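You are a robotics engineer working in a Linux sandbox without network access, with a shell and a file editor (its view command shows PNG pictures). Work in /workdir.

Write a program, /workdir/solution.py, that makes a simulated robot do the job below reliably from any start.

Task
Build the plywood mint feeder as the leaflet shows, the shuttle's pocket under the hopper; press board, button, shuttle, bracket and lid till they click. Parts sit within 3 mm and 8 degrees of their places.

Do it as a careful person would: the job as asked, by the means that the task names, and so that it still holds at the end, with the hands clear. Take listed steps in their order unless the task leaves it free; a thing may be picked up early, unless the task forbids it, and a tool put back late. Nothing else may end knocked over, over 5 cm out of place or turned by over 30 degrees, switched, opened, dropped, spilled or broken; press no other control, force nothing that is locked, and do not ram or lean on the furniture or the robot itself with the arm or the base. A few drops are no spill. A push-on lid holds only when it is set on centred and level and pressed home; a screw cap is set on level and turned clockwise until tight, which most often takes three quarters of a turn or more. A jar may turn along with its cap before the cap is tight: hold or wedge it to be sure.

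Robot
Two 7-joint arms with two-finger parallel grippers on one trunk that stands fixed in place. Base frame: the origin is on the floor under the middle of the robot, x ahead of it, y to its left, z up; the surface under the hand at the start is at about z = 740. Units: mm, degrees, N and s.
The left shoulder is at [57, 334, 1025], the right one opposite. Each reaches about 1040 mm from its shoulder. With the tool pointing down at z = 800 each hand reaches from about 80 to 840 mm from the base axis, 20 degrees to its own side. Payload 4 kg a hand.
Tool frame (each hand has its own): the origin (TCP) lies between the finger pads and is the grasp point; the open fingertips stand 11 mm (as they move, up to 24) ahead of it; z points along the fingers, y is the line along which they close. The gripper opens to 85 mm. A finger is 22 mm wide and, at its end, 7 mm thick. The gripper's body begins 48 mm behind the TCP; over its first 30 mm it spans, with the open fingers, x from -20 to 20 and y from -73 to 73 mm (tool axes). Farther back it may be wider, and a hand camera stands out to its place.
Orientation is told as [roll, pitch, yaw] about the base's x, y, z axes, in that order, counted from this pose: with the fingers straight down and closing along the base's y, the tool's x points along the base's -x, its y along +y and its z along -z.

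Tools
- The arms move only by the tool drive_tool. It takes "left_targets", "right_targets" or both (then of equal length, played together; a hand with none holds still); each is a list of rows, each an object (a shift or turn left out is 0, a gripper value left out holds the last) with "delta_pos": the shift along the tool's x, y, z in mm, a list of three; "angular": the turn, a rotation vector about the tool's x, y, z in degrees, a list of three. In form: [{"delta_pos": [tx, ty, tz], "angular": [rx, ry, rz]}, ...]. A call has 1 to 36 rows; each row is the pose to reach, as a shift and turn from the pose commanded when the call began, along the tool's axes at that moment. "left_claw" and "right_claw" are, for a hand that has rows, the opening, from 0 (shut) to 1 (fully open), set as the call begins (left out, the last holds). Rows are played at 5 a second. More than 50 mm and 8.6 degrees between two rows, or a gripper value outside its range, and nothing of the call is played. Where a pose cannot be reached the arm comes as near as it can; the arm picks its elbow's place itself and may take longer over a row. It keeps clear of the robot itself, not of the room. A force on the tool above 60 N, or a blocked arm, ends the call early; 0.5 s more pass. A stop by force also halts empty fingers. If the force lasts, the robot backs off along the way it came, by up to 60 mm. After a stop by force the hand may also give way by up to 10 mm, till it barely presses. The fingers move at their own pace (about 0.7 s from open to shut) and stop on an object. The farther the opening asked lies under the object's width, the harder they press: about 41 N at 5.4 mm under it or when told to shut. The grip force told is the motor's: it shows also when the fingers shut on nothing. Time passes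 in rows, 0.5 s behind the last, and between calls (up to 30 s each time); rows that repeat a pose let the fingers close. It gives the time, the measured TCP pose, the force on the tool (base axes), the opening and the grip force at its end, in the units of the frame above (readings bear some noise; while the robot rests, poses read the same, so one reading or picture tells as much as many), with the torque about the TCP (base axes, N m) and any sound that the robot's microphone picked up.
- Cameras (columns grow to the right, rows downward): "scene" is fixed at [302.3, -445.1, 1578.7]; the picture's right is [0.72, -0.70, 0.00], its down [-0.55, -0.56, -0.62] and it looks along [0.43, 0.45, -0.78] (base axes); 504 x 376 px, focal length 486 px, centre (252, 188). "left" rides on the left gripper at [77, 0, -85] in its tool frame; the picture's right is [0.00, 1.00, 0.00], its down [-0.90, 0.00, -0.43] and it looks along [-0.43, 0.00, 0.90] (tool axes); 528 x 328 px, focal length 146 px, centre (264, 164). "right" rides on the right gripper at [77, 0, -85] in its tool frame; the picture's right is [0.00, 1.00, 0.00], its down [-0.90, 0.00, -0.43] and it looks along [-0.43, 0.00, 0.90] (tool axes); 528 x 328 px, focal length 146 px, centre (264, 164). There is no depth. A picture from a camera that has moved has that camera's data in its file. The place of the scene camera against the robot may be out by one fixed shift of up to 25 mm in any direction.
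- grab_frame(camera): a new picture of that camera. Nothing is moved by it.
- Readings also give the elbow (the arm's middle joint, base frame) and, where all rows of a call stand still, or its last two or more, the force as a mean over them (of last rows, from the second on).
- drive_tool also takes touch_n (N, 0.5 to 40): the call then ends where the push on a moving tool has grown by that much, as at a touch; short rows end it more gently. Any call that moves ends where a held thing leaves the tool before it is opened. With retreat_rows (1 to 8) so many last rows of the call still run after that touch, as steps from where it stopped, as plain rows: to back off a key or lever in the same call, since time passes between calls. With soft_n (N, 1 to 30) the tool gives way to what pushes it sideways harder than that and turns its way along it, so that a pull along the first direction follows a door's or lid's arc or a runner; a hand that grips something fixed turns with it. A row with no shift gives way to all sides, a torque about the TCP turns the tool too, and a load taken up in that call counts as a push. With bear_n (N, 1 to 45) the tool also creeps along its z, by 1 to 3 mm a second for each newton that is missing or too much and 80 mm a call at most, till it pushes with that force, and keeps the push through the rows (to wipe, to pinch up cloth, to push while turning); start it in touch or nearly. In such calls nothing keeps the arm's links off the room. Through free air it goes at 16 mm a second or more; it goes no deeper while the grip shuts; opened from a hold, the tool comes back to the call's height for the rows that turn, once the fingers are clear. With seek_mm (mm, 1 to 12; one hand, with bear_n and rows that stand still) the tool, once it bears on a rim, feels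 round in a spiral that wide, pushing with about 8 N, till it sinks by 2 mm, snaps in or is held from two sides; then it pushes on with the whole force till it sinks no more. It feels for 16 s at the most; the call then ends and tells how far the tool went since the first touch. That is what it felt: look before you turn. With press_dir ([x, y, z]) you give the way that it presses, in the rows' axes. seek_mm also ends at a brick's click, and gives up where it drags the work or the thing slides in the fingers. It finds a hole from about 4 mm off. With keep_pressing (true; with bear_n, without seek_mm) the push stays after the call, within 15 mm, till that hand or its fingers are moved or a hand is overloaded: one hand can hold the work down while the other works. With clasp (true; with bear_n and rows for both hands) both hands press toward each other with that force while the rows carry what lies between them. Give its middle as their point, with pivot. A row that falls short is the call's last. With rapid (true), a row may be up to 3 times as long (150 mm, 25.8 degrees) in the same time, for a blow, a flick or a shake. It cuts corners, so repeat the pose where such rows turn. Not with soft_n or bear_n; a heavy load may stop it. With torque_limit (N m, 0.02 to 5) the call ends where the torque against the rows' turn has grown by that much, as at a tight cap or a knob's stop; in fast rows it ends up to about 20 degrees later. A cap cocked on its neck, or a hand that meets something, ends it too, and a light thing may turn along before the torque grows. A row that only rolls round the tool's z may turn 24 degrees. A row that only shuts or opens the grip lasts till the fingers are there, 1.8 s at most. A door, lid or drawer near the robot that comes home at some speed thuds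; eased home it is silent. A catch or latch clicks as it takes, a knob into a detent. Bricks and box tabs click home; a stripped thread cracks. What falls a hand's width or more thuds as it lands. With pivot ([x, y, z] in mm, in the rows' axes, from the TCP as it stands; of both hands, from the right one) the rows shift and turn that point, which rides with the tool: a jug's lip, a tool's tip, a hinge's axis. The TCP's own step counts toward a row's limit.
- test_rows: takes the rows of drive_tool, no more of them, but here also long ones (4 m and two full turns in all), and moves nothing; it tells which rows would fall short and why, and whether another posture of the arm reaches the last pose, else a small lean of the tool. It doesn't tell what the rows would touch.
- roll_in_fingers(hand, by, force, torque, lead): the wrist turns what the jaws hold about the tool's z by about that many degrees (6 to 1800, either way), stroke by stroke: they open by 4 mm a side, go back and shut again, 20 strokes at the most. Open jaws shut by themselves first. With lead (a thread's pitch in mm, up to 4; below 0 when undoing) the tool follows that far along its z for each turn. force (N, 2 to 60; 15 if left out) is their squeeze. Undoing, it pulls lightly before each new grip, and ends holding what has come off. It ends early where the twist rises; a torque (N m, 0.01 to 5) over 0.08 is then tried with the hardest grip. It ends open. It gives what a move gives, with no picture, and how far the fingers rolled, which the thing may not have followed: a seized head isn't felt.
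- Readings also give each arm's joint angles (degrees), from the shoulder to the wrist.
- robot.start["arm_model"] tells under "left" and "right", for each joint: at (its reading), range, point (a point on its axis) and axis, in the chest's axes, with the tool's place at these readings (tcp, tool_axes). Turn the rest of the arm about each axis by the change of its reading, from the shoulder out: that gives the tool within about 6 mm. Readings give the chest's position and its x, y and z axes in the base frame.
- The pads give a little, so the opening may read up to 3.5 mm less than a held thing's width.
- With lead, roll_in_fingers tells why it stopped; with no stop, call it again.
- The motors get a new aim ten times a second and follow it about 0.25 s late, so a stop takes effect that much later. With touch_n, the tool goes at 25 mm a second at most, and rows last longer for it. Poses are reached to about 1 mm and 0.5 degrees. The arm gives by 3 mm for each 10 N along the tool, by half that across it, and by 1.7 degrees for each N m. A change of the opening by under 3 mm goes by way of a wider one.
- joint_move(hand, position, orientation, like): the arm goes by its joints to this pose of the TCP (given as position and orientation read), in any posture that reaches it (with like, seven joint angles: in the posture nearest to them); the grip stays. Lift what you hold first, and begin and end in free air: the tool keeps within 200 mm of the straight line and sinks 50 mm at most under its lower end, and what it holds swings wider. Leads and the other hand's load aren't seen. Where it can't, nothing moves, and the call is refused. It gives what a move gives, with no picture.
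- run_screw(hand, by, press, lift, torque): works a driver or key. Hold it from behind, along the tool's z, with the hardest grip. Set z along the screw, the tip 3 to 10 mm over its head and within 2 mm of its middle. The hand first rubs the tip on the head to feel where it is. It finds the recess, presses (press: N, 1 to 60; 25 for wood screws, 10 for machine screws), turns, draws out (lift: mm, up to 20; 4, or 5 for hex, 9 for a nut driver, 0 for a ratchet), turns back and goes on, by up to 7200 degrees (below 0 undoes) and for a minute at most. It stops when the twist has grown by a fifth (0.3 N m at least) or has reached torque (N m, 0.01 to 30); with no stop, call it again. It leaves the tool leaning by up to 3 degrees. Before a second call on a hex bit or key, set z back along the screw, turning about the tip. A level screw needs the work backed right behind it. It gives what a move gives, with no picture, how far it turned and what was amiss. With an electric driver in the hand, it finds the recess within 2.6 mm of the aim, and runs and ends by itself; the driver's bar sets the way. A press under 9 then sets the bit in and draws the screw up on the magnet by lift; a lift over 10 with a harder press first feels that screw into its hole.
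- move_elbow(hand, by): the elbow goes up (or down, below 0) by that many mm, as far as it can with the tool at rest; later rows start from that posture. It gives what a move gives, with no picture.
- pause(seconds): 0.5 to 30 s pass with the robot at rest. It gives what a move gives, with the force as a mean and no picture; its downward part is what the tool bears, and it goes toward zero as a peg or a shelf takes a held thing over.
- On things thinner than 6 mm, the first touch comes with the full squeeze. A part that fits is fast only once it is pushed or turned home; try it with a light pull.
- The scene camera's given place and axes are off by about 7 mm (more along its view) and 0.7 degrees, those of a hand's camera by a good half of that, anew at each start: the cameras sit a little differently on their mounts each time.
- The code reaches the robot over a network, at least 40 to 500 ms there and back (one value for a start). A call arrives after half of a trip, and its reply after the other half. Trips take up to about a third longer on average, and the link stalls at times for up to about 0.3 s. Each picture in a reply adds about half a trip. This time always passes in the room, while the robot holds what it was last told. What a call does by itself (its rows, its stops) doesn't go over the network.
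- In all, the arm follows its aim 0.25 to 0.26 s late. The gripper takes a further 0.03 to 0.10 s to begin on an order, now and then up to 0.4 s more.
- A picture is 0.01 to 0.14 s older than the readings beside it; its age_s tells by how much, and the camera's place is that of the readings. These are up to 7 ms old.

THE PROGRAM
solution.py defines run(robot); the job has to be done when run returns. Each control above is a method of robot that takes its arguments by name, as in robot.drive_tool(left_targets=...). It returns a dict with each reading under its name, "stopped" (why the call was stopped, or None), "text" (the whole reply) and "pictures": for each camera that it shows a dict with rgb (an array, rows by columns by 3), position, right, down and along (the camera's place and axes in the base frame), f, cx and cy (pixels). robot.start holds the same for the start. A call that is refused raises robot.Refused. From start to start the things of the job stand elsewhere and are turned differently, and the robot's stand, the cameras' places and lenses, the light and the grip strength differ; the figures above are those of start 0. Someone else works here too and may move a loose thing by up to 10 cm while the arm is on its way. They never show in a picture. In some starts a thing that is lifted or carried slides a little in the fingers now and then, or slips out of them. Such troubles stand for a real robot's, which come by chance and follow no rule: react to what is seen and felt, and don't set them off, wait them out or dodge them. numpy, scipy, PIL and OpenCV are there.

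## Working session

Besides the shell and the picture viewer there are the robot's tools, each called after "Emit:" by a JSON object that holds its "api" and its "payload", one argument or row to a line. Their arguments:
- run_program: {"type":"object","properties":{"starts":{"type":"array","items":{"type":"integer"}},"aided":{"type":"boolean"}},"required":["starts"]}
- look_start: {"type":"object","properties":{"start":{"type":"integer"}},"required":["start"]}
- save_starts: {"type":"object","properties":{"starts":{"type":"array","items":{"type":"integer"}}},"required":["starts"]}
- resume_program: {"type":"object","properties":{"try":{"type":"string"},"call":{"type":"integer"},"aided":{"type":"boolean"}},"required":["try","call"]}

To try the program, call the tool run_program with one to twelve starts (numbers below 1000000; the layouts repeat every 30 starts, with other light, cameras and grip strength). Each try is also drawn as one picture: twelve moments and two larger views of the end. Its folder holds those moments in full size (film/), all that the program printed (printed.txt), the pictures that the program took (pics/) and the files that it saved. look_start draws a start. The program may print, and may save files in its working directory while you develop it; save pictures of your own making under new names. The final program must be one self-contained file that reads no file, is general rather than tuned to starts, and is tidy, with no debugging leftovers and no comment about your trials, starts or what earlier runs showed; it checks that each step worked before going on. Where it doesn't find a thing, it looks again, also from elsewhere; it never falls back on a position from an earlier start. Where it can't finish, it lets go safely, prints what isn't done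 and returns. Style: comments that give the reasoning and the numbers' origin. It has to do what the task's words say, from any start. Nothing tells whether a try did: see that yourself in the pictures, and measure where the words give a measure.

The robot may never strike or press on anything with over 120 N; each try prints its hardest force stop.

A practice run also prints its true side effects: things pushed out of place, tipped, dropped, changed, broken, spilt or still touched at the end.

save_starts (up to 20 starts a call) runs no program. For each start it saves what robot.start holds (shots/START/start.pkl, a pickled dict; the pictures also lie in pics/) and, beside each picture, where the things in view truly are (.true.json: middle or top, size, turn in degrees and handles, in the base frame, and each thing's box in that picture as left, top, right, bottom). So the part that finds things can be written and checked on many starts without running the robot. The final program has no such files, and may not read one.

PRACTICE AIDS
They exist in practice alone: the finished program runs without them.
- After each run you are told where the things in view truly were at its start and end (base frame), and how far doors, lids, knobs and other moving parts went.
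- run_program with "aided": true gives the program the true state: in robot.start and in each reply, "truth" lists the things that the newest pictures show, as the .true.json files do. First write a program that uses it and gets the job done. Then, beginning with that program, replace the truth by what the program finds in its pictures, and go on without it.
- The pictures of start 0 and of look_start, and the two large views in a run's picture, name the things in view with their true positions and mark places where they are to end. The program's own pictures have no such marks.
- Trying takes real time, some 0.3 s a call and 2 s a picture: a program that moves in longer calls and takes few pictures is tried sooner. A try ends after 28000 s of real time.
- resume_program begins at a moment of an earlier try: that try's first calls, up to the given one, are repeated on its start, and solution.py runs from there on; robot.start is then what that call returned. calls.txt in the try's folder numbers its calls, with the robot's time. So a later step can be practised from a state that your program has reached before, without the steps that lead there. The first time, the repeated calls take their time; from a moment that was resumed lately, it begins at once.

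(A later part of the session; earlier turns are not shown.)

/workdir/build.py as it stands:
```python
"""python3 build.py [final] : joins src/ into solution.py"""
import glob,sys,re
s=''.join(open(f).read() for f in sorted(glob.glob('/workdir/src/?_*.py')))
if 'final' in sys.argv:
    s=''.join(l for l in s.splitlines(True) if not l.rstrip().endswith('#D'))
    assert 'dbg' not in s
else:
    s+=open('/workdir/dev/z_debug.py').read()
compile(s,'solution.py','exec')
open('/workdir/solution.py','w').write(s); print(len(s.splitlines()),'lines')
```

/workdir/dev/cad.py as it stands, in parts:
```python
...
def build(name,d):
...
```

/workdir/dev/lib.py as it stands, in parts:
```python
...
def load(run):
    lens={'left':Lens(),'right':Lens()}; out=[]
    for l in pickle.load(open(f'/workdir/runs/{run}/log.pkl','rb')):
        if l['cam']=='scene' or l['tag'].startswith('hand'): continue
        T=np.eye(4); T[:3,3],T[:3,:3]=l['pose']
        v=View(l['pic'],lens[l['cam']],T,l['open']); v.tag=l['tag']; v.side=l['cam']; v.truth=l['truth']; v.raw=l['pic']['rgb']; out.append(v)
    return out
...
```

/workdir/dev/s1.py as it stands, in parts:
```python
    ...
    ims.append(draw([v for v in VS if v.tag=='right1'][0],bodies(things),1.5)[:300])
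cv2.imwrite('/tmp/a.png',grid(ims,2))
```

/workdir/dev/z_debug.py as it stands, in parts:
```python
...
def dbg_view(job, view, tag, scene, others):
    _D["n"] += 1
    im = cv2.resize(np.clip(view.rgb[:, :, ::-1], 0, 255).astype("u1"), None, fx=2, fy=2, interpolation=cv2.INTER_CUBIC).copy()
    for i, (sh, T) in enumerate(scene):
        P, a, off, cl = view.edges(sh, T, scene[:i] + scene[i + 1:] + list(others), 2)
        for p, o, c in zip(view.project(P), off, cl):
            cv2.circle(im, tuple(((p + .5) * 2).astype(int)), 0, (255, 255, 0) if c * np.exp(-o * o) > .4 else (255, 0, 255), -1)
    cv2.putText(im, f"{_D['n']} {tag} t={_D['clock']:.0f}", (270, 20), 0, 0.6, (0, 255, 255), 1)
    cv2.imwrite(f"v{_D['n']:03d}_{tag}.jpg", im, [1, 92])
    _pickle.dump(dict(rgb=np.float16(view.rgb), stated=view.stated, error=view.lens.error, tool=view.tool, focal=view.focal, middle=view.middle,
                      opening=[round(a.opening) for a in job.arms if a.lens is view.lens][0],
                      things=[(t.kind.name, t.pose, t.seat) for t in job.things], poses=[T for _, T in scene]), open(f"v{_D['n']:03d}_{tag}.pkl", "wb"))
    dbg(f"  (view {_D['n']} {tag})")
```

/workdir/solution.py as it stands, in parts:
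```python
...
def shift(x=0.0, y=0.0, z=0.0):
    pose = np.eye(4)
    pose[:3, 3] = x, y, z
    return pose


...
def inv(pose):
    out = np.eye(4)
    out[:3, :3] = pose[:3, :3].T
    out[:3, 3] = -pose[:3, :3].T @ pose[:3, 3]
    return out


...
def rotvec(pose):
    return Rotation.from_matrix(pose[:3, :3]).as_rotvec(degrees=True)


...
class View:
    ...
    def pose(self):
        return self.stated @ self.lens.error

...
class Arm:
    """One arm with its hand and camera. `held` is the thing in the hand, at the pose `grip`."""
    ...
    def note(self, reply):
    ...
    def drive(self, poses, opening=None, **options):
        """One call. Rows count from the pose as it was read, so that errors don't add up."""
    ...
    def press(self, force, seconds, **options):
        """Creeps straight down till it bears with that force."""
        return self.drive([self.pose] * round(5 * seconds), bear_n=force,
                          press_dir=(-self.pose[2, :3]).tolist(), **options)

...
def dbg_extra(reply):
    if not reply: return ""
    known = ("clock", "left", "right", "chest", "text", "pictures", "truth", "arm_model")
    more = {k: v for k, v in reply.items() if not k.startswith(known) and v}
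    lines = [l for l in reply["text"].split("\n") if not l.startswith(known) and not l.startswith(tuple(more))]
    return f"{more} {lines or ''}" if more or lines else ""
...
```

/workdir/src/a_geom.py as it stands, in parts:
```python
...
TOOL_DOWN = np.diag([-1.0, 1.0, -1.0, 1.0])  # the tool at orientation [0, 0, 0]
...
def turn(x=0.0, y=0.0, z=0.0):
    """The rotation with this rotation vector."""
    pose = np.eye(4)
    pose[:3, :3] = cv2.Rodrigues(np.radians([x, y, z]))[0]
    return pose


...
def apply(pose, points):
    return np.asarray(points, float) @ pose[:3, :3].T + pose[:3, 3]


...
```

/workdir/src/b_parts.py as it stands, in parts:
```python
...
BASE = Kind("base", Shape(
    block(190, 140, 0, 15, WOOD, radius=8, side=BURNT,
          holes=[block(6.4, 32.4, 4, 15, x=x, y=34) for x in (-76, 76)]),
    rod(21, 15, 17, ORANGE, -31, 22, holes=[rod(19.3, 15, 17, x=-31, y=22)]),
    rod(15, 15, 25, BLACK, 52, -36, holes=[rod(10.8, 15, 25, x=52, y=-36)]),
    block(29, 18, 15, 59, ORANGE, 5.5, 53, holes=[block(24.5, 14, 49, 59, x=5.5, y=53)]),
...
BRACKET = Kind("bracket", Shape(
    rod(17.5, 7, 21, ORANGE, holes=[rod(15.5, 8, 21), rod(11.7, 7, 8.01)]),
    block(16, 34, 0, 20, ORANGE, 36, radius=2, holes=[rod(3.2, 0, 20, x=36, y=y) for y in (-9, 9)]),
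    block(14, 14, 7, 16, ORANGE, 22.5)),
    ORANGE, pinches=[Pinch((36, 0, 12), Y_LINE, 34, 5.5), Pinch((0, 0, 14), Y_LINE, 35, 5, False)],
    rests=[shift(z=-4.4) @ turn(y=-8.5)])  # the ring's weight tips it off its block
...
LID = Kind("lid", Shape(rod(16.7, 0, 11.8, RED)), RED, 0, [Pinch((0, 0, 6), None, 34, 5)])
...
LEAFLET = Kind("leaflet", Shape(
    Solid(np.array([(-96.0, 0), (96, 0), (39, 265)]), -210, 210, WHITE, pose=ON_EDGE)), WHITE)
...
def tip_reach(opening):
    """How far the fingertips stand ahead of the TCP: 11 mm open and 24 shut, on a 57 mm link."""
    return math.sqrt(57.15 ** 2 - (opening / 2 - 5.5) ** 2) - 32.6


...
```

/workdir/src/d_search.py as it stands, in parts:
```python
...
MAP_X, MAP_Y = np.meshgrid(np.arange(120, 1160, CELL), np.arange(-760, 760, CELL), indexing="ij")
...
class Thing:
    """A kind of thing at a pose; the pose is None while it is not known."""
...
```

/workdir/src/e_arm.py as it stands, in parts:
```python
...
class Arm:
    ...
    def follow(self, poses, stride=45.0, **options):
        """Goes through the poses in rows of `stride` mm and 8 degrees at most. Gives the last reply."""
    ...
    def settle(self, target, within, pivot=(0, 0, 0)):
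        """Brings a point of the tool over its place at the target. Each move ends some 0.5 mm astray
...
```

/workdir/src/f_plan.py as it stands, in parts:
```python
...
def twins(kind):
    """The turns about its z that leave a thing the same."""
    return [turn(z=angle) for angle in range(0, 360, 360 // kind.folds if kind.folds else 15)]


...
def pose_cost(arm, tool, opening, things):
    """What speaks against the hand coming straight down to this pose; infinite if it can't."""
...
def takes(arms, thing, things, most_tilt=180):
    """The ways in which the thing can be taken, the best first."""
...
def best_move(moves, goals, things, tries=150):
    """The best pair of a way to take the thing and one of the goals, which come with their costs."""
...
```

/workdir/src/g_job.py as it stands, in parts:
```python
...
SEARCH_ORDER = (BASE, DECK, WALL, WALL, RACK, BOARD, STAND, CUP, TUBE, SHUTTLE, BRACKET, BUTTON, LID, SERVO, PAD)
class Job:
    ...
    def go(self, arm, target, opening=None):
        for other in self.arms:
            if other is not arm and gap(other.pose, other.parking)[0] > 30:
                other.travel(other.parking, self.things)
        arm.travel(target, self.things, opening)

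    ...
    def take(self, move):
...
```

Emit:
{"api": "run_program", "payload": {
  "starts": [2,10],
  "aided": true
}}

```text
start 2: the program crashed; ended at 107 s after 41 calls; force stops 0; side effects: none; picture: runs/011_start2/film.png
truly, at the start (base frame, mm): feeder base middle [625.0, 17.0, 769.0], turned -90.0 degrees; micro servo middle [476.0, 108.0, 757.0], turned 141.0 degrees; catch cup middle [452.0, 331.0, 755.0], turned -131.0 degrees; feeder wall middle [600.0, 345.0, 783.0], turned -90.0 degrees; feeder wall middle [600.0, 290.0, 783.0], turned -90.0 degrees; feeder deck middle [475.0, -288.0, 747.0], turned -160.0 degrees; hopper tube middle [685.0, 172.0, 782.0], turned 32.0 degrees; feeder controller board middle [463.0, 233.0, 745.0], turned -22.0 degrees; feed button middle [402.0, -112.0, 751.0], turned -168.0 degrees; mint shuttle middle [417.0, -20.0, 749.0], turned -16.0 degrees; hopper bracket middle [692.0, -308.0, 748.0], turned -62.0 degrees; hopper lid middle [655.0, -158.0, 746.0], turned 1.0 degrees; feeder leaflet middle [874.0, 87.0, 873.0], turned -82.0 degrees
truly, at the end (base frame, mm): feeder base middle [657.0, -24.0, 769.0], turned -93.0 degrees; micro servo middle [476.0, 108.0, 757.0], turned 141.0 degrees; catch cup middle [452.0, 331.0, 755.0], turned -131.0 degrees; feeder wall middle [600.0, 345.0, 783.0], turned -90.0 degrees; feeder wall middle [600.0, 290.0, 783.0], turned -90.0 degrees; feeder deck middle [475.0, -288.0, 747.0], turned -160.0 degrees; hopper tube middle [685.0, 172.0, 782.0], turned 32.0 degrees; feeder controller board middle [463.0, 233.0, 745.0], turned -22.0 degrees; feed button middle [402.0, -112.0, 751.0], turned -168.0 degrees; mint shuttle middle [417.0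, -20.0, 749.0], turned -16.0 degrees; hopper bracket middle [692.0, -308.0, 748.0], turned -62.0 degrees; hopper lid middle [655.0, -158.0, 746.0], turned 1.0 degrees; feeder leaflet middle [874.0, 87.0, 873.0], turned -82.0 degrees; yellow banana plug middle [442.0, -645.0, 746.0], turned -90.0 degrees
Traceback (most recent call last):
  File "solution.py", line 1450, in run
    job.fetch_base()
    ~~~~~~~~~~~~~~^^
  File "solution.py", line 1425, in fetch_base
    self.take(move)
    ~~~~~~~~~^^^^^^
  File "solution.py", line 1343, in take
    self.confirm(thing, arm.look())
    ~~~~~~~~~~~~^^^^^^^^^^^^^^^^^^^
  File "solution.py", line 1327, in confirm
    raise Trouble(f"the {thing.kind.name} is not where it was")
<run_path>.Trouble: the base is not where it was

start 10: the program ran to its end; ended at 542 s after 269 calls; force stops 0; side effects: none; picture: runs/011_start10/film.png
truly, at the start (base frame, mm): feeder base middle [759.0, -35.0, 769.0], turned 89.0 degrees; micro servo middle [623.0, 95.0, 757.0], turned 173.0 degrees; catch cup middle [747.0, 310.0, 755.0], turned 137.0 degrees; feeder wall middle [700.0, 245.0, 783.0], turned -90.0 degrees; feeder wall middle [700.0, 190.0, 783.0], turned -90.0 degrees; feeder deck middle [684.0, -345.0, 759.0], turned 99.0 degrees; hopper tube middle [526.0, -210.0, 782.0], turned -81.0 degrees; feeder controller board middle [603.0, -131.0, 745.0], turned -130.0 degrees; feed button middle [511.0, -149.0, 751.0], turned 112.0 degrees; mint shuttle middle [593.0, -305.0, 749.0], turned 6.0 degrees; hopper bracket middle [731.0, -185.0, 748.0], turned -77.0 degrees; hopper lid middle [655.0, 148.0, 746.0], turned -10.0 degrees
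truly, at the end (base frame, mm): feeder base middle [500.0, 19.0, 769.0], turned 120.0 degrees; catch cup middle [498.0, -19.0, 770.0], turned 107.0 degrees; feeder wall middle [510.0, -63.0, 783.0], turned -60.0 degrees; feeder wall middle [433.0, 68.0, 783.0], turned -60.0 degrees; feeder deck middle [472.0, 3.0, 820.0], turned 120.0 degrees; hopper tube middle [466.0, 23.0, 869.0], turned -50.0 degrees; feeder controller board middle [551.0, 4.0, 764.0], turned 121.0 degrees; feed button middle [505.0, 82.0, 768.0], turned 126.0 degrees; mint shuttle middle [449.0, 12.0, 829.0], turned 121.0 degrees; hopper bracket middle [458.0, 35.0, 829.0], turned 122.0 degrees; hopper lid middle [466.0, 22.0, 909.0], turned -26.0 degrees; yellow banana plug middle [542.0, -745.0, 746.0], turned -90.0 degrees
```

```bash
cd /workdir && grep -v "found\|(view" runs/011_start10/log.txt | cut -c1-200
```

```text
[124] confirm base [0.63] moved [0.2 0.1]
[129] take base right tilt -15 off [-2.3  0.9 -0.4] j [14.1, 66.5, -15.1, 43.2, -0.1, 65.6, -110.5]
[130]   opening 18.6 for 18 force [ 0.4 -0.4  1.4]
[139] set down base off [0.4 0.6 0.3] force [ 0.8 -0.2  2.6]
[143] confirm base [0.65] moved [0.6 0.3]
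[150] confirm board [0.66, 0.5] moved [0.1 0.3]
[154] take board right tilt 0 off [-1.3 -0.9  0. ] j [0.7, 60.3, -39.2, 76.4, 40.8, 57.5, 2.6]
[155]   opening 54.2 for 54 force [-0.5 -0.3 -0.1]
[162]   base 0.55 shift [-0.3 -0.3] turn -0.00
[162]   grip 0.52 shift [-0.6  0.2  0.8] turn [-0.2 -0.3 -0.1]
[162]   grip 0.52 shift [-1.   0.2  1.3] turn [-0.2 -0.6 -0.2]
[164]   settled: [-0.1 -0.1  7.9] [ 0.1 -0.1  0.4] F [ 0.2  0.2 -0.2] o 54.2 
[168]   6 N: [ 0.6 -0.4 -1. ] [ 0.2 -0.2  0.4] F [-1.   0.6  4.4] o 54.2 {'heard': 'snap'} 
[171]   base 0.57 shift [ 0.3 -0.2] turn -0.14
[171]   seated 0.65 [ 1.   0.1 -1.7] [-0.4  0.1  0.3]
[177] confirm button [0.55] moved [0.3 0. ]
[181] take button right tilt 0 off [-0.4 -0.5 -0.3] j [12.3, 44.7, -14.6, 97.5, 15.8, 39.7, -95.0]
[182]   opening 30.7 for 30.6 force [-0.7 -0.8  0. ]
[187]   base 0.64 shift [ 0.  -0.1] turn -0.00
[187]   grip 0.44 shift [-1.3 -0.   1. ] turn [ 0.7  1.  -0.6]
[187]   grip 0.47 shift [-4.9 -0.3  7.1] turn [ 0.9  2.  -0.3]
[192]   settled: [-0.1 -0.  13.5] [ 0.1 -0.2 -0.1] F [-0.2 -0.4 -0.8] o 30.7 
[195]   6 N: [-0.   1.1  0.1] [ 0.2 -0.3 -0.1] F [-1.5  0.9  5.7] o 30.7 {'heard': 'snap'} 
[199]   base 0.68 shift [ 0.  -0.3] turn 0.02
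[199]   seated 0.50 [-1.5  2.  -2.3] [-0.9  1.  -0.2]
[214] confirm cup [0.64] moved [0.5 0. ]
[218] take cup left tilt 0 off [-1.3  0.3  0.5] j [6.0, 66.9, 14.1, 42.0, -13.5, 72.0, -40.9]
[220]   opening 44.7 for 45 force [-0.2  1.   0. ]
[228]   base 0.79 shift [0.2 0.2] turn 0.11
[228]   grip 0.46 shift [-0.3 -0.2  1.6] turn [ 0.4 -1.1 -0.5]
[228]   grip 0.46 shift [-1.  -0.2  2.6] turn [ 0.4 -1.4  0.6]
[239]   settled: [-0.1 -0.4  5.2] [-0.1 -0.1  0.3] F [-0.2 -0.1  0.5] o 44.7 
[243]   6 N: [ 0.4  0.  -1.8] [ 0.1 -0.1 -0.2] F [-1.7  1.5  5.5] o 44.7 
[245]   12 N: [ 0.6  0.1 -1.9] [ 0.1 -0.1 -0.2] F [-3.7  3.1 12.1] o 44.7 
[248]     miss left [ 0.1 -0.3 -6.1] 0.0 {}
[248]   base 0.80 shift [-0.  -0.1] turn -0.02
[248]   seated 0.39 [-0.3 -1.2 -2.3] [-0.7  1.2 -0.9]
[253] confirm servo [0.58, 0.45] moved [0.2 0.7]
[257] take servo left tilt 0 off [-0.1  0.  -0.5] j [23.1, 55.5, 1.0, 68.5, -1.1, 55.7, -15.1]
[258]   opening 12.4 for 12 force [-0.3 -0.3 -0.5]
[263]   base 0.82 shift [ 0.  -0.1] turn -0.10
[263]   grip 0.37 shift [0.8 0.2 0.6] turn [-0.4 -0.8 -1.2]
[263]   grip 0.35 shift [-0.4 -0.4  2.1] turn [ 1.2 -0.4 -0.2]
[267]   settled: [-0.1 -0.3 14.6] [ 0.2  0.2 -0. ] F [-0.3 -0.1  0.3] o 12.4 
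[271]   6 N: [ 0.  -0.2  0.2] [ 0.1  0.1 -0. ] F [-0.9  1.4  5.6] o 11.8 
[273]   12 N: [-0.1 -0.2  0.1] [ 0.1 -0.  -0. ] F [-2.8  2.3 11.3] o 11.8 
[277]     miss left [ 0.  -0.4 -6.2] 0.0 {}
[277]   base 0.81 shift [-0.1 -0.2] turn 0.01
[277]   seated 0.47 [0.3 1.  0.3] [ 2.1  0.4 -3.4]
[282] confirm wall [0.82] moved [0.6 0.5]
[286] take wall left tilt 0 off [0.4 1.  0.5] j [8.6, 57.5, 2.3, 54.7, -1.9, 68.0, -6.6]
[287]   opening 6.0 for 6 force [-0.5  0.6  0.7]
[295]   base 0.80 shift [-0.   0.2] turn 0.22
[295]   grip 0.74 shift [0.6 0.3 0.4] turn [ 0.5 -0.4 -0.9]
[295]   grip 0.81 shift [-2.6  0.   8.8] turn [ 0.4  1.3 -0.7]
[297]   settled: [ 0.   0.1 14.1] [ 0.  -0.2 -0.2] F [-0.2  0.   0.3] o 6.0 
[300]   6 N: [-0.2 -0.3  0.3] [-0.1  0.  -0.1] F [0.  1.1 5.3] o 6.0 
[303]   12 N: [-0.5 -0.3  0.2] [ 0.  -0.1 -0.1] F [-2.7  2.6 11.1] o 6.0 
[306]     miss left [ 1.3  0.  -6.2] 0.0 {}
[306]   base 0.85 shift [-0.   0.1] turn -0.12
[306]   seated 0.83 [ 0.   2.2 -1.8] [ 1.  -0.1 -0.6]
[311] confirm wall [0.78] moved [0.3 0.5]
[315] take wall left tilt 0 off [ 1.4  0.  -1.1] j [12.7, 59.3, 1.5, 50.3, -1.4, 70.7, -11.0]
[316]   opening 6.1 for 6 force [0.8 0.  0. ]
[322]   base 0.83 shift [-0.1 -0.2] turn -0.08
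[322]   grip 0.69 shift [ 0.4 -0.1  0.5] turn [ 0.4 -0.  -0.4]
[322]   grip 0.76 shift [-2.5 -0.1  7.7] turn [ 0.4  1.4 -0.6]
[332]   settled: [-0.2  0.  16.4] [-0.3  0.  -0.1] F [ 1.3 -1.3  0. ] o 6.1 
[336]   6 N: [ 0.1 -0.2  0.2] [-0.  -0.1 -0.1] F [-1.   1.8  6.4] o 6.1 
[338]   12 N: [-0.3 -0.5  0.1] [-0.1  0.   0. ] F [-1.4  1.5 11.4] o 6.1 
[341]     miss left [ 0.2  0.6 -6.1] 0.1 {}
[341]   base 0.90 shift [-0.   0.2] turn 0.05
[341]   seated 0.81 [ 0.3  3.9 -3.2] [ 1.6 -0.6 -0.6]
[353] confirm deck [0.78, 0.65] moved [1.1 2. ]
[357] take deck right tilt 0 off [0.2 0.6 1.2] j [-21.4, 68.5, -51.1, 62.2, 50.3, 69.7, 73.5]
[359]   opening 58.2 for 58 force [-0.3  0.3 -0.1]
[365]   base 0.76 shift [0.9 0.4] turn -0.05
[365]   grip 0.74 shift [-0.  -0.   0.6] turn [-1.1  0.4 -0.1]
[365]   grip 0.72 shift [-0.1 -0.   0.8] turn [-1.2  0.6 -0.1]
[375]   settled: [-0.1 -0.1 11.7] [0.1 0.2 0.1] F [ 0.1 -0.2 -0.6] o 58.2 
[379]   6 N: [ 0.3 -0.4  0.5] [-0.4 -0.1  0.2] F [ 0.6 -1.1  5.8] o 58.2 
[381]   12 N: [ 0.2 -0.4  0.3] [-0.6  0.   0.2] F [-1.3 -0.9 11.9] o 58.2 
[384]     miss right [ 0.4 -0.2 -7.3] 0.7 {}
[384]   base 0.85 shift [ 0.3 -0.1] turn 0.07
[384]   seated 0.80 [ 0.1 -0.   1.4] [-0.  -0.6  0.1]
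[395] confirm shuttle [0.77] moved [1.5 0.1]
[398] take shuttle right tilt 0 off [ 1.3 -1.4  1. ] j [-6.5, 47.9, -15.8, 91.5, 17.0, 42.8, -61.8]
[399]   opening 14.7 for 15 force [-0.6 -1.   1.7]
[407]   base 0.88 shift [-0.4 -0.2] turn 0.05
[407]   grip 0.47 shift [ 0.6  0.6 -0.2] turn [ 2.5 -0.8  1.5]
[407]   grip 0.44 shift [ 0.6  0.6 -0.4] turn [2.6 0.  1.4]
[410]   settled: [-0.2  0.1  8.2] [ 0.   0.  -0.2] F [-0.8  0.6 -0.4] o 14.7 
[414]   6 N: [0.2 0.7 0. ] [ 0.4 -0.  -0.1] F [-2.3 -1.8  4.9] o 14.7 {'heard': 'snap'} 
[417]   base 0.86 shift [ 0.3 -0.1] turn 0.08
[417]   seated 0.76 [0.  1.1 0.8] [ 2.  -0.9 -0.7]
[425] confirm bracket [0.54] moved [1.3 3.2]
[429] take bracket right tilt 0 off [-0.2  0.9  0.6] j [11.8, 68.4, -5.5, 40.8, 12.6, 72.0, -95.0]
[430]   opening 34.3 for 34 force [0.3 1.2 0.2]
[440]   base 0.62 shift [0.1 0.4] turn 0.13
[440]   grip 0.43 shift [-1.3 -0.5  1.1] turn [0.2 0.9 1. ]
[440]   grip 0.47 shift [-3.8 -0.4  3.8] turn [0.1 0.  1.2]
[453]   settled: [ 0.4 -0.  10.6] [-0.1  0.1  0.3] F [-0.2  0.3 -0.9] o 34.3 
[456]   6 N: [ 0.8 -0.2 -1.1] [-0.1 -0.1 -0. ] F [-0.8 -1.   5.5] o 34.3 {'heard': 'snap'} 
[460]   base 0.62 shift [-0.4  0. ] turn -0.17
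[460]   seated 0.54 [-2.5 -0.4 -5. ] [ 0.  -0.4 -0.1]
[468] confirm tube [0.49] moved [1.6 0. ]
[473] take tube right tilt 0 off [0.4 0.5 1.4] j [3.5, 40.7, -17.0, 97.1, 15.8, 44.7, -57.8]
[474]   opening 28.1 for 28 force [-0.8  0.9  0. ]
[479]   base 0.83 shift [ 0.3 -0.4] turn -0.03
[479]   grip 0.48 shift [-0.5 -0.3 -0.8] turn [ 0.8 -1.7  0.7]
[479]   grip 0.48 shift [-0.1 -0.4 -1.2] turn [ 0.8 -1.6  0.3]
[486]   settled: [-0.2  0.1 15.8] [ 0.1  0.2 -0.3] F [-0.2 -0.4 -0.5] o 28.1 
[490]   6 N: [0.2 0.7 1.4] [ 0.3  0.1 -0.3] F [-0.4  0.3  5. ] o 28.1 
[492]   12 N: [1.6 1.6 1.1] [ 0.3 -0.2 -0.2] F [-0.8 -0.6 11.3] o 28.1 
[494]     reply right {'right_claw': 0.4235294117647059} F [ 0.3 -0.5  0. ] {'heard': 'pop'} 
[495]     miss right [-0.2 -1.4 -6.5] 0.5 {}
[495]   base 0.85 shift [-0.2 -0.2] turn 0.02
[495]   seated 0.19 [ 2.4 -0.9  0.2] [ 0.2 -1.   1.3]
[512] confirm lid [0.79] moved [0.1 0. ]
[515] take lid left tilt 0 off [-0.5 -0.4  0.4] j [25.6, 59.3, 18.9, 64.6, -18.8, 59.4, -35.5]
[516]   opening 32.8 for 34 force [ 0.1 -0.7 -0.5]
[522]   base 0.88 shift [-0.5  0.5] turn -0.05
[522]   grip 0.63 shift [ 0.4 -0.1  0.9] turn [ 1.1  1.8 -0.1]
[522]   grip 0.64 shift [-0.3 -0.   1.9] turn [ 0.5  1.3 -0. ]
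[525]   settled: [-0.3  0.  10.7] [0.3 0.1 0. ] F [-0.4 -0.2  0.2] o 32.8 
[529]   6 N: [ 0.4  0.3 -1.8] [ 0.3 -0.1  0. ] F [-0.9 -0.2  6.1] o 32.8 {'heard': 'snap'} 
[532]   base 0.88 shift [-0.3 -0.1] turn -0.01
[532]   seated 0.84 [ 2.  -0.5 -3.4] [1.7 0.1 0.1]
```

View /workdir/runs/011_start10/film.png

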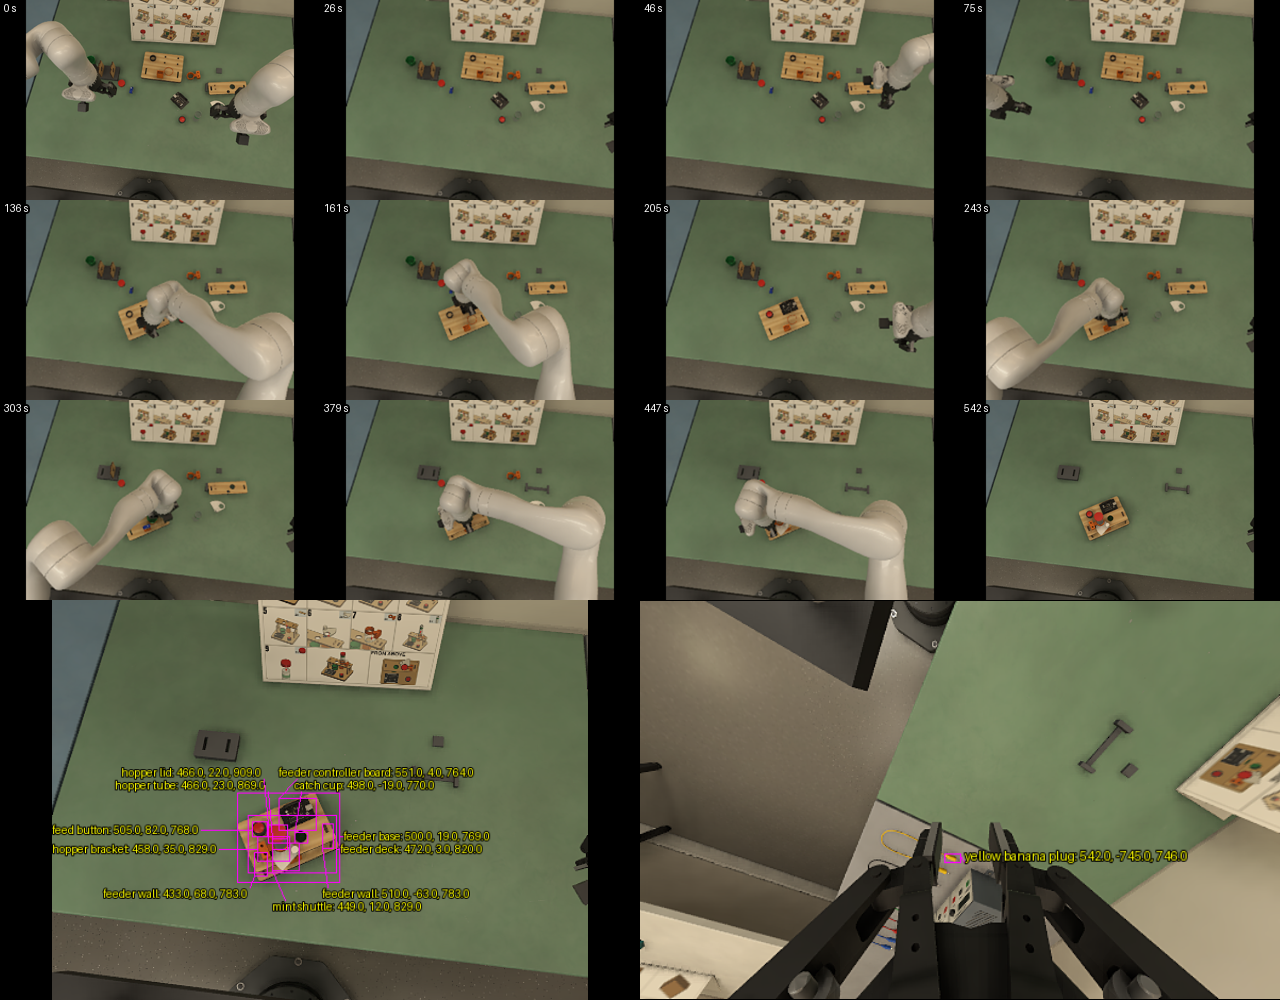

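```bash
cd /workdir/runs/011_start10 && ls v*.jpg | tr '\n' ' '; cat > /workdir/dev/sheet.py <<'EOF'
import sys,cv2,numpy as np,glob
# sheet.py run cols x0 y0 x1 y1 scale ids...
run=sys.argv[1]; n=int(sys.argv[2]); x0,y0,x1,y1=map(int,sys.argv[3:7]); s=float(sys.argv[7]); ims=[]
for k in sys.argv[8:]:
    r,k=(k.split(':') if ':' in k else (run,k))
    f=glob.glob(f'/workdir/runs/{r}/v{int(k):03d}_*.jpg')[0]
    im=cv2.resize(cv2.imread(f)[y0:y1,x0:x1],None,fx=s,fy=s,interpolation=cv2.INTER_AREA if s<1 else cv2.INTER_CUBIC); cv2.putText(im,f.split('/')[-1][:-4],(3,14),0,.5,(0,255,255),1); ims.append(im)
while len(ims)%n: ims.append(ims[0]*0)
cv2.imwrite('/tmp/a.png',np.vstack([np.hstack(ims[i:i+n]) for i in range(0,len(ims),n)]))
EOF
python3 /workdir/dev/sheet.py 011_start10 4 400 230 656 480 1.45 4 7 10 13 16 22 25 28 31 34 29 32
```

```text
v001_confirm.jpg v002_confirm.jpg v003_confirm.jpg v004_hover.jpg v005_seated.jpg v006_confirm.jpg v007_hover.jpg v008_seated.jpg v009_confirm.jpg v010_hover.jpg v011_seated.jpg v012_confirm.jpg v013_hover.jpg v014_seated.jpg v015_confirm.jpg v016_hover.jpg v017_seated.jpg v018_confirm.jpg v019_hover.jpg v020_seated.jpg v021_confirm.jpg v022_hover.jpg v023_seated.jpg v024_confirm.jpg v025_hover.jpg v026_seated.jpg v027_confirm.jpg v028_hover.jpg v029_seated.jpg v030_confirm.jpg v031_hover.jpg v032_seated.jpg v033_confirm.jpg v034_hover.jpg v035_seated.jpg 
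```

View /tmp/a.png

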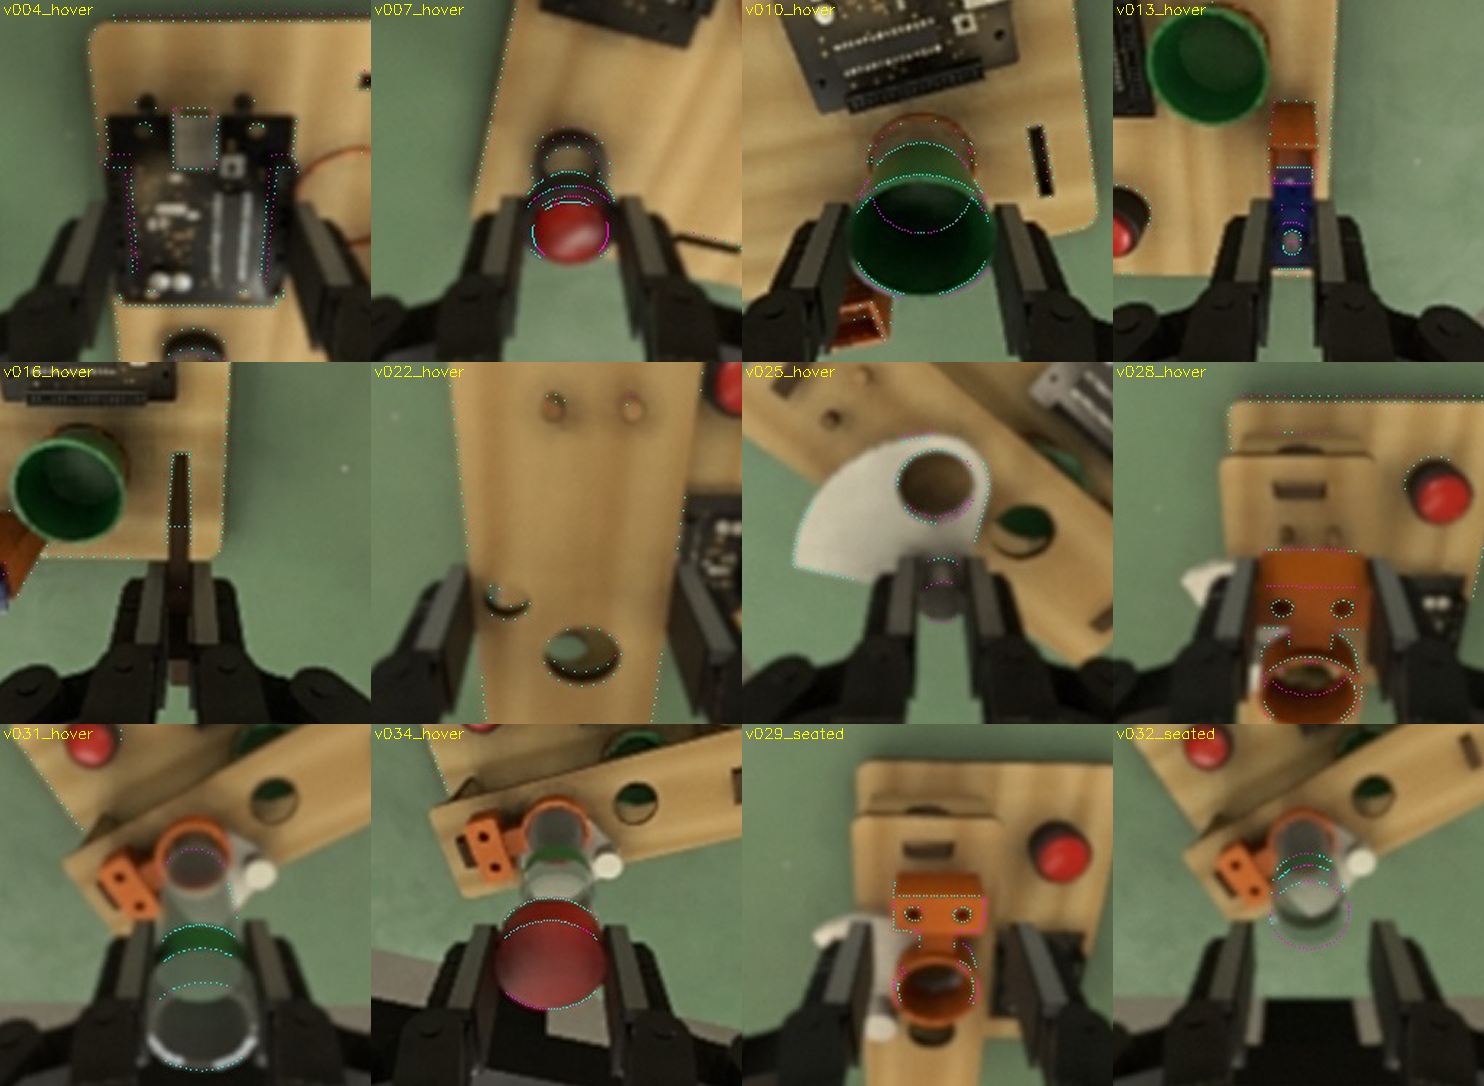

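```bash
cd /workdir && awk '$2>448 && $2<535' runs/011_start10/calls.txt | tr '\n' ';'; cat > dev/x1.py <<'EOF'

def run(robot):
    arm = Arm(robot, "right") if "pictures" in robot.start and "right" in robot.start["pictures"] else None
    if arm is None:
        robot.start["pictures"] = {"right": robot.grab_frame(camera="right")["pictures"]["right"]}
        arm = Arm(robot, "right")
    p0 = arm.pose.copy()
    def tell(what, reply):
        print(what, (arm.pose - p0)[:3, 3], rotvec(arm.pose @ inv(p0)), arm.force, reply["right_ft_torque"], dbg_extra(reply))
    for f, t in ((2, 2), (2, 2), (2, 2), (3, 1), (4, 1), (5, 1), (6, 1), (7, 1), (8, 1), (9, 1), (10, 1), (12, 1), (14, 1), (16, 1)):
        tell(f, arm.press(f, t))
    tell("pause", arm.note(robot.pause(seconds=1)))
    tell("open", arm.drive([arm.pose], 36))
    tell("up", arm.drive([shift(z=20) @ arm.pose]))
    robot.grab_frame(camera="right")
EOF
cat > dev/mk.sh <<'EOF'
#!/bin/bash
# mk.sh x.py : development build with another run()
cd /workdir && python3 build.py && cat dev/$1 >> solution.py
EOF
chmod +x dev/mk.sh; dev/mk.sh x1.py
```

```text
221 449.0 s drive_tool;222 450.2 s drive_tool;223 451.4 s drive_tool;224 452.6 s drive_tool;225 456.4 s drive_tool;226 458.1 s drive_tool;227 459.5 s drive_tool;228 459.8 s grab_frame;229 466.2 s drive_tool;230 468.0 s drive_tool;231 468.3 s grab_frame;232 469.7 s drive_tool;233 472.7 s drive_tool;234 474.1 s drive_tool;235 475.3 s drive_tool;236 479.3 s drive_tool;237 479.6 s grab_frame;238 481.1 s drive_tool;239 482.3 s drive_tool;240 483.5 s drive_tool;241 484.7 s drive_tool;242 485.9 s drive_tool;243 489.7 s drive_tool;244 491.9 s drive_tool;245 493.6 s drive_tool;246 495.4 s drive_tool;247 495.6 s grab_frame;248 498.4 s drive_tool;249 503.3 s drive_tool;250 504.3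 s drive_tool;251 509.6 s drive_tool;252 511.5 s drive_tool;253 511.8 s grab_frame;254 513.1 s drive_tool;255 514.9 s drive_tool;256 516.3 s drive_tool;257 517.9 s drive_tool;258 521.9 s drive_tool;259 522.2 s grab_frame;260 523.7 s drive_tool;261 524.9 s drive_tool;262 528.7 s drive_tool;263 530.3 s drive_tool;264 531.7 s drive_tool;265 532.0 s grab_frame;266 533.6 s drive_tool;1490 lines
```

Emit:
{"api": "resume_program", "payload": {
  "try": "011_start10",
  "call": 242,
  "aided": true
}}

```text
start 10: the program ran to its end; ended at 520 s after 19 calls; force stops 0; side effects: none; picture: runs/012_start10/film.png
truly, at the start (base frame, mm): feeder base middle [759.0, -35.0, 769.0], turned 89.0 degrees; micro servo middle [623.0, 95.0, 757.0], turned 173.0 degrees; catch cup middle [747.0, 310.0, 755.0], turned 137.0 degrees; feeder wall middle [700.0, 245.0, 783.0], turned -90.0 degrees; feeder wall middle [700.0, 190.0, 783.0], turned -90.0 degrees; feeder deck middle [684.0, -345.0, 759.0], turned 99.0 degrees; hopper tube middle [526.0, -210.0, 782.0], turned -81.0 degrees; feeder controller board middle [603.0, -131.0, 745.0], turned -130.0 degrees; feed button middle [511.0, -149.0, 751.0], turned 112.0 degrees; mint shuttle middle [593.0, -305.0, 749.0], turned 6.0 degrees; hopper bracket middle [731.0, -185.0, 748.0], turned -77.0 degrees; hopper lid middle [655.0, 148.0, 746.0], turned -10.0 degrees
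truly, at the end (base frame, mm): feeder base middle [501.0, 19.0, 769.0], turned 120.0 degrees; micro servo middle [452.0, -3.0, 807.0], turned 120.0 degrees; catch cup middle [498.0, -19.0, 770.0], turned 107.0 degrees; feeder wall middle [510.0, -63.0, 783.0], turned -60.0 degrees; feeder wall middle [433.0, 68.0, 783.0], turned -60.0 degrees; feeder deck middle [472.0, 3.0, 820.0], turned 120.0 degrees; hopper tube middle [466.0, 23.0, 869.0], turned -50.0 degrees; feeder controller board middle [551.0, 4.0, 764.0], turned 121.0 degrees; feed button middle [505.0, 82.0, 768.0], turned 126.0 degrees; mint shuttle middle [450.0, 13.0, 829.0], turned 120.0 degrees; hopper bracket middle [458.0, 35.0, 829.0], turned 121.0 degrees; hopper lid middle [655.0, 148.0, 746.0], turned -10.0 degrees
2 [ 0.4  0.4 -4.9] [ 0.  -0.1 -0. ] [0.8 0.4 2. ] [-0.04, -0.06, -0.01] {'heard': 'pop'} 
2 [ 0.4  0.3 -4.9] [ 0.  -0.1 -0. ] [ 0.5 -0.1  2.1] [-0.02, -0.04, -0.01] 
2 [ 0.2  0.2 -4.9] [-0.1 -0.1 -0. ] [0.1 0.3 3.1] [-0.05, -0.03, 0.02] 
3 [ 0.1  0.3 -9. ] [0. 0. 0.] [0.3 0.  0.4] [-0.01, -0.01, 0.01] 
4 [ -0.1   0.6 -14.2] [0.1 0.1 0. ] [-0.8  0.8  4.8] [0.01, 0.14, 0.02] {'heard': 'snap'} 
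5 [  0.    0.6 -14.2] [0.1 0.1 0. ] [-1.   0.4  4.3] [-0.03, 0.11, 0.0] 
6 [  0.2   0.5 -14.2] [0.2 0.  0. ] [ 0.6 -0.3  5. ] [0.05, 0.12, 0.0] 
7 [  0.4   0.4 -14.3] [0.2 0.  0. ] [-0.8 -0.2  6.4] [0.09, 0.13, 0.05] 
8 [  0.7   1.1 -14.5] [0.2 0.  0. ] [-1.2 -0.4  8.1] [0.04, 0.15, 0.03] 
9 [  1.1   1.1 -14.6] [ 0.3 -0.1  0. ] [-1.3 -0.5  9.4] [0.06, 0.14, 0.03] 
10 [  1.1   1.1 -14.6] [ 0.3 -0.1  0. ] [-1.2  0.2  9.5] [0.07, 0.14, 0.04] 
12 [  0.9   1.3 -14.7] [ 0.4 -0.2  0. ] [-1.1 -0.1 10.5] [0.11, 0.12, 0.02] 
14 [  1.    1.5 -14.8] [ 0.5 -0.3  0. ] [-1.1 -1.7 12.6] [0.12, 0.13, 0.02] 
16 [  1.1   1.2 -14.9] [ 0.5 -0.3  0. ] [-2.9  0.2 15. ] [0.08, 0.1, 0.02] 
pause [  1.2   1.2 -14.9] [ 0.5 -0.4  0. ] [-1.7 -1.2 15.6] [0.03, 0.1, -0.01] 
open [  0.8   1.1 -15.1] [ 0.5 -0.3  0. ] [ 0.2  0.  -0.3] [0.01, -0.01, 0.03] {'heard': 'pop'} 
up [-0.1 -0.5 -3.8] [ 0.  -0.4  0. ] [-0.5 -0.6 -0.2] [0.03, 0.02, -0.01]
```

```bash
cd /workdir && python3 - <<'EOF'
s=open('dev/z_debug.py').read()
s+='''def dbg_restore(robot, path):
    d = _pickle.load(open(path, "rb"))
    robot.start["pictures"] = {s: robot.grab_frame(camera=s)["pictures"][s] for s in ("left", "right")}
    job = Job(robot)
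    kinds = {k.name: k for k in (*SEARCH_ORDER, LEAFLET)}
    for name, pose, seat in d["things"]:
        t = Thing(kinds[name]); t.pose, t.seat = pose, seat; job.things.append(t)
        if t.kind is BASE: job.base = t
    job.area = (MAP_X > 285) & (MAP_X < 1010) & (np.abs(MAP_Y) < 600)
    for arm, (error, mat) in zip(job.arms, d.get("lenses", [(d["error"], None)] * 2)):
        arm.lens.error, arm.lens.mat = error, mat
    return job
def dbg_truth(job, side, names):
    for t in job.robot.grab_frame(camera=side).get("truth", []):
        if any(n in t["name"] for n in names): print("   ", {k: v for k, v in t.items() if k not in ("box", "size")})
'''
s=s.replace('poses=[T for _, T in scene])','poses=[T for _, T in scene],\n                      lenses=[(a.lens.error, a.lens.mat) for a in job.arms])')
open('dev/z_debug.py','w').write(s)
EOF
cat > dev/x2.py <<'EOF'

def poke(job, arm, point, forces):
    options = []
    for yaw, tilt in itertools.product(range(0, 360, 15), (0, 10, 20)):
        tool = shift(*point) @ turn(z=yaw) @ turn(y=tilt) @ TOOL_DOWN @ shift(z=-tip_reach(0))
        options.append((pose_cost(arm, shift(z=8) @ tool, 0, job.things), yaw, tilt, tool))
    cost, yaw, tilt, tool = min(options, key=lambda o: o[0])
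    print("poke", cost, yaw, tilt)
    job.go(arm, shift(z=15) @ tool, 0)
    arm.settle(shift(z=6) @ tool, 1)
    for f in forces:
        r = arm.press(f, 1.6); print(f, (arm.pose - tool)[:3, 3], arm.force, dbg_extra(r))
    r = arm.follow([shift(z=25) @ tool], 10); print("up", dbg_extra(r))
    r = arm.follow([shift(z=45) @ tool], 10); print("up", dbg_extra(r))

def run(robot):
    job = dbg_restore(robot, "/workdir/runs/011_start10/v032_seated.pkl")
    arm = job.arms[1]
    dbg_truth(job, "right", ("bracket", "tube", "shuttle", "deck"))
    poke(job, arm, apply(job.base.pose, (60, 30, 99)), (3, 3, 6, 10, 15))
    dbg_truth(job, "right", ("bracket", "tube", "shuttle", "deck"))
    poke(job, arm, apply(job.base.pose, (-2, 55, 97)), (3, 3, 6, 10))
    dbg_truth(job, "right", ("bracket", "tube", "shuttle", "deck"))
EOF
dev/mk.sh x2.py
```

```text
1506 lines
```

Emit:
{"api": "resume_program", "payload": {
  "try": "011_start10",
  "call": 246,
  "aided": true
}}

```text
start 10: the program ran to its end; ended at 540 s after 25 calls; force stops 0; side effects: none; picture: runs/013_start10/film.png
truly, at the start (base frame, mm): feeder base middle [759.0, -35.0, 769.0], turned 89.0 degrees; micro servo middle [623.0, 95.0, 757.0], turned 173.0 degrees; catch cup middle [747.0, 310.0, 755.0], turned 137.0 degrees; feeder wall middle [700.0, 245.0, 783.0], turned -90.0 degrees; feeder wall middle [700.0, 190.0, 783.0], turned -90.0 degrees; feeder deck middle [684.0, -345.0, 759.0], turned 99.0 degrees; hopper tube middle [526.0, -210.0, 782.0], turned -81.0 degrees; feeder controller board middle [603.0, -131.0, 745.0], turned -130.0 degrees; feed button middle [511.0, -149.0, 751.0], turned 112.0 degrees; mint shuttle middle [593.0, -305.0, 749.0], turned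 6.0 degrees; hopper bracket middle [731.0, -185.0, 748.0], turned -77.0 degrees; hopper lid middle [655.0, 148.0, 746.0], turned -10.0 degrees
truly, at the end (base frame, mm): feeder base middle [501.0, 19.0, 769.0], turned 120.0 degrees; catch cup middle [498.0, -19.0, 770.0], turned 107.0 degrees; feeder wall middle [510.0, -63.0, 783.0], turned -60.0 degrees; feeder wall middle [433.0, 68.0, 783.0], turned -60.0 degrees; feeder deck middle [472.0, 2.0, 820.0], turned 120.0 degrees; hopper tube middle [465.0, 24.0, 870.0], turned -50.0 degrees; feeder controller board middle [551.0, 4.0, 764.0], turned 121.0 degrees; feed button middle [505.0, 83.0, 768.0], turned 126.0 degrees; mint shuttle middle [449.0, 13.0, 829.0], turned 121.0 degrees; hopper bracket middle [458.0, 35.0, 829.0], turned 122.0 degrees; hopper lid middle [655.0, 148.0, 746.0], turned -10.0 degrees
    {'name': 'feeder deck', 'centre': [472.0, 3.0, 820.0], 'yaw': 120.0, 'tilt': 0, 'foot_top_z': [813.0, 827.0]}
    {'name': 'hopper tube', 'centre': [466.0, 23.0, 869.0], 'yaw': -50.0, 'tilt': 1, 'foot_top_z': [827.0, 912.0]}
    {'name': 'mint shuttle', 'centre': [449.0, 12.0, 829.0], 'yaw': 121.0, 'tilt': 0, 'foot_top_z': [820.0, 838.0]}
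    {'name': 'hopper bracket', 'centre': [458.0, 35.0, 829.0], 'yaw': 121.0, 'tilt': 1, 'foot_top_z': [818.0, 840.0]}
poke 0.9176878950306718 150 10
3 [0.  0.6 0.9] [-0.3  0.   3.8] {'heard': 'snap'} 
3 [0.  0.5 0.9] [-0.4  0.4  2.4] 
6 [0.1 0.5 0.8] [-0.9 -0.1  6.9] 
10 [0.2 0.7 0.6] [-1.7 -0.8 10.4] 
15 [0.1 1.2 0.5] [-2.4 -1.4 15. ] 
up 
up 
    {'name': 'feeder deck', 'centre': [472.0, 2.0, 820.0], 'yaw': 120.0, 'tilt': 0, 'foot_top_z': [813.0, 827.0]}
    {'name': 'hopper tube', 'centre': [465.0, 24.0, 870.0], 'yaw': -49.0, 'tilt': 0, 'foot_top_z': [828.0, 913.0]}
    {'name': 'mint shuttle', 'centre': [449.0, 12.0, 829.0], 'yaw': 121.0, 'tilt': 0, 'foot_top_z': [820.0, 838.0]}
    {'name': 'hopper bracket', 'centre': [458.0, 35.0, 829.0], 'yaw': 122.0, 'tilt': 0, 'foot_top_z': [819.0, 840.0]}
poke 0.7277504415312325 270 10
3 [ 0.8 -0.7  0.6] [ 0.  -1.2  2.9] 
3 [ 1.1 -0.5  0.5] [ 0.  -0.3  2.7] 
6 [1.6 0.1 0.6] [-0.4 -0.9  6.8] 
10 [ 1.3 -0.   0.4] [-0.9 -1.5 10. ] 
up 
up 
    {'name': 'feeder deck', 'centre': [472.0, 2.0, 820.0], 'yaw': 120.0, 'tilt': 0, 'foot_top_z': [813.0, 827.0]}
    {'name': 'hopper tube', 'centre': [465.0, 24.0, 870.0], 'yaw': -50.0, 'tilt': 0, 'foot_top_z': [828.0, 913.0]}
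    {'name': 'mint shuttle', 'centre': [449.0, 13.0, 829.0], 'yaw': 121.0, 'tilt': 0, 'foot_top_z': [820.0, 838.0]}
    {'name': 'hopper bracket', 'centre': [458.0, 35.0, 829.0], 'yaw': 122.0, 'tilt': 0, 'foot_top_z': [819.0, 840.0]}
```

```bash
cd /workdir && sed '/^def run/,$d' dev/x2.py > dev/x3.py && cat >> dev/x3.py <<'EOF'
def run(robot):
    job = dbg_restore(robot, "/workdir/runs/011_start10/v033_confirm.pkl")
    job.arms[1].lens.error = _pickle.load(open("/workdir/runs/011_start10/v032_seated.pkl", "rb"))["error"]
    poke(job, job.arms[1], apply(job.base.pose, (60, 30, 99)), (3, 6))
    lid = [t for t in job.things if t.kind is LID][0]
    bracket = [t for t in job.things if t.kind is BRACKET][0]
    goals = [(0, job.base.pose @ shift(20.5, 28, 164) @ twin) for twin in twins(LID)]
    move = best_move(takes(job.arms, lid, job.things, 0), goals, job.things)
    job.take(move); arm = move.arm
    job.go(arm, shift(z=24) @ move.goal @ inv(arm.grip))
    arm.settle(shift(z=11) @ move.goal @ inv(arm.grip), 0.4)
    for f, t in ((1, 3), (1, 3), (1, 3), (1.5, 2), (2, 2), (2.5, 2), (3, 2), (4, 2), (5, 2), (6, 1)):
        r = arm.press(f, t); print(f, (lid.pose - move.goal)[:3, 3], arm.force, dbg_extra(r))
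        if "snap" in r.get("heard", ""): break
    arm.held = None
    print("open", dbg_extra(arm.drive([arm.pose], 42)))
    print("up", dbg_extra(arm.follow([shift(z=25) @ arm.pose], 10)))
    dbg_truth(job, arm.side, ("bracket", "tube", "lid"))
    poke(job, arm, apply(job.base.pose, (60, 30, 99)), (1, 1, 2, 3, 6))
    dbg_truth(job, arm.side, ("bracket", "tube", "lid"))
EOF
dev/mk.sh x3.py
```

```text
1506 lines
```

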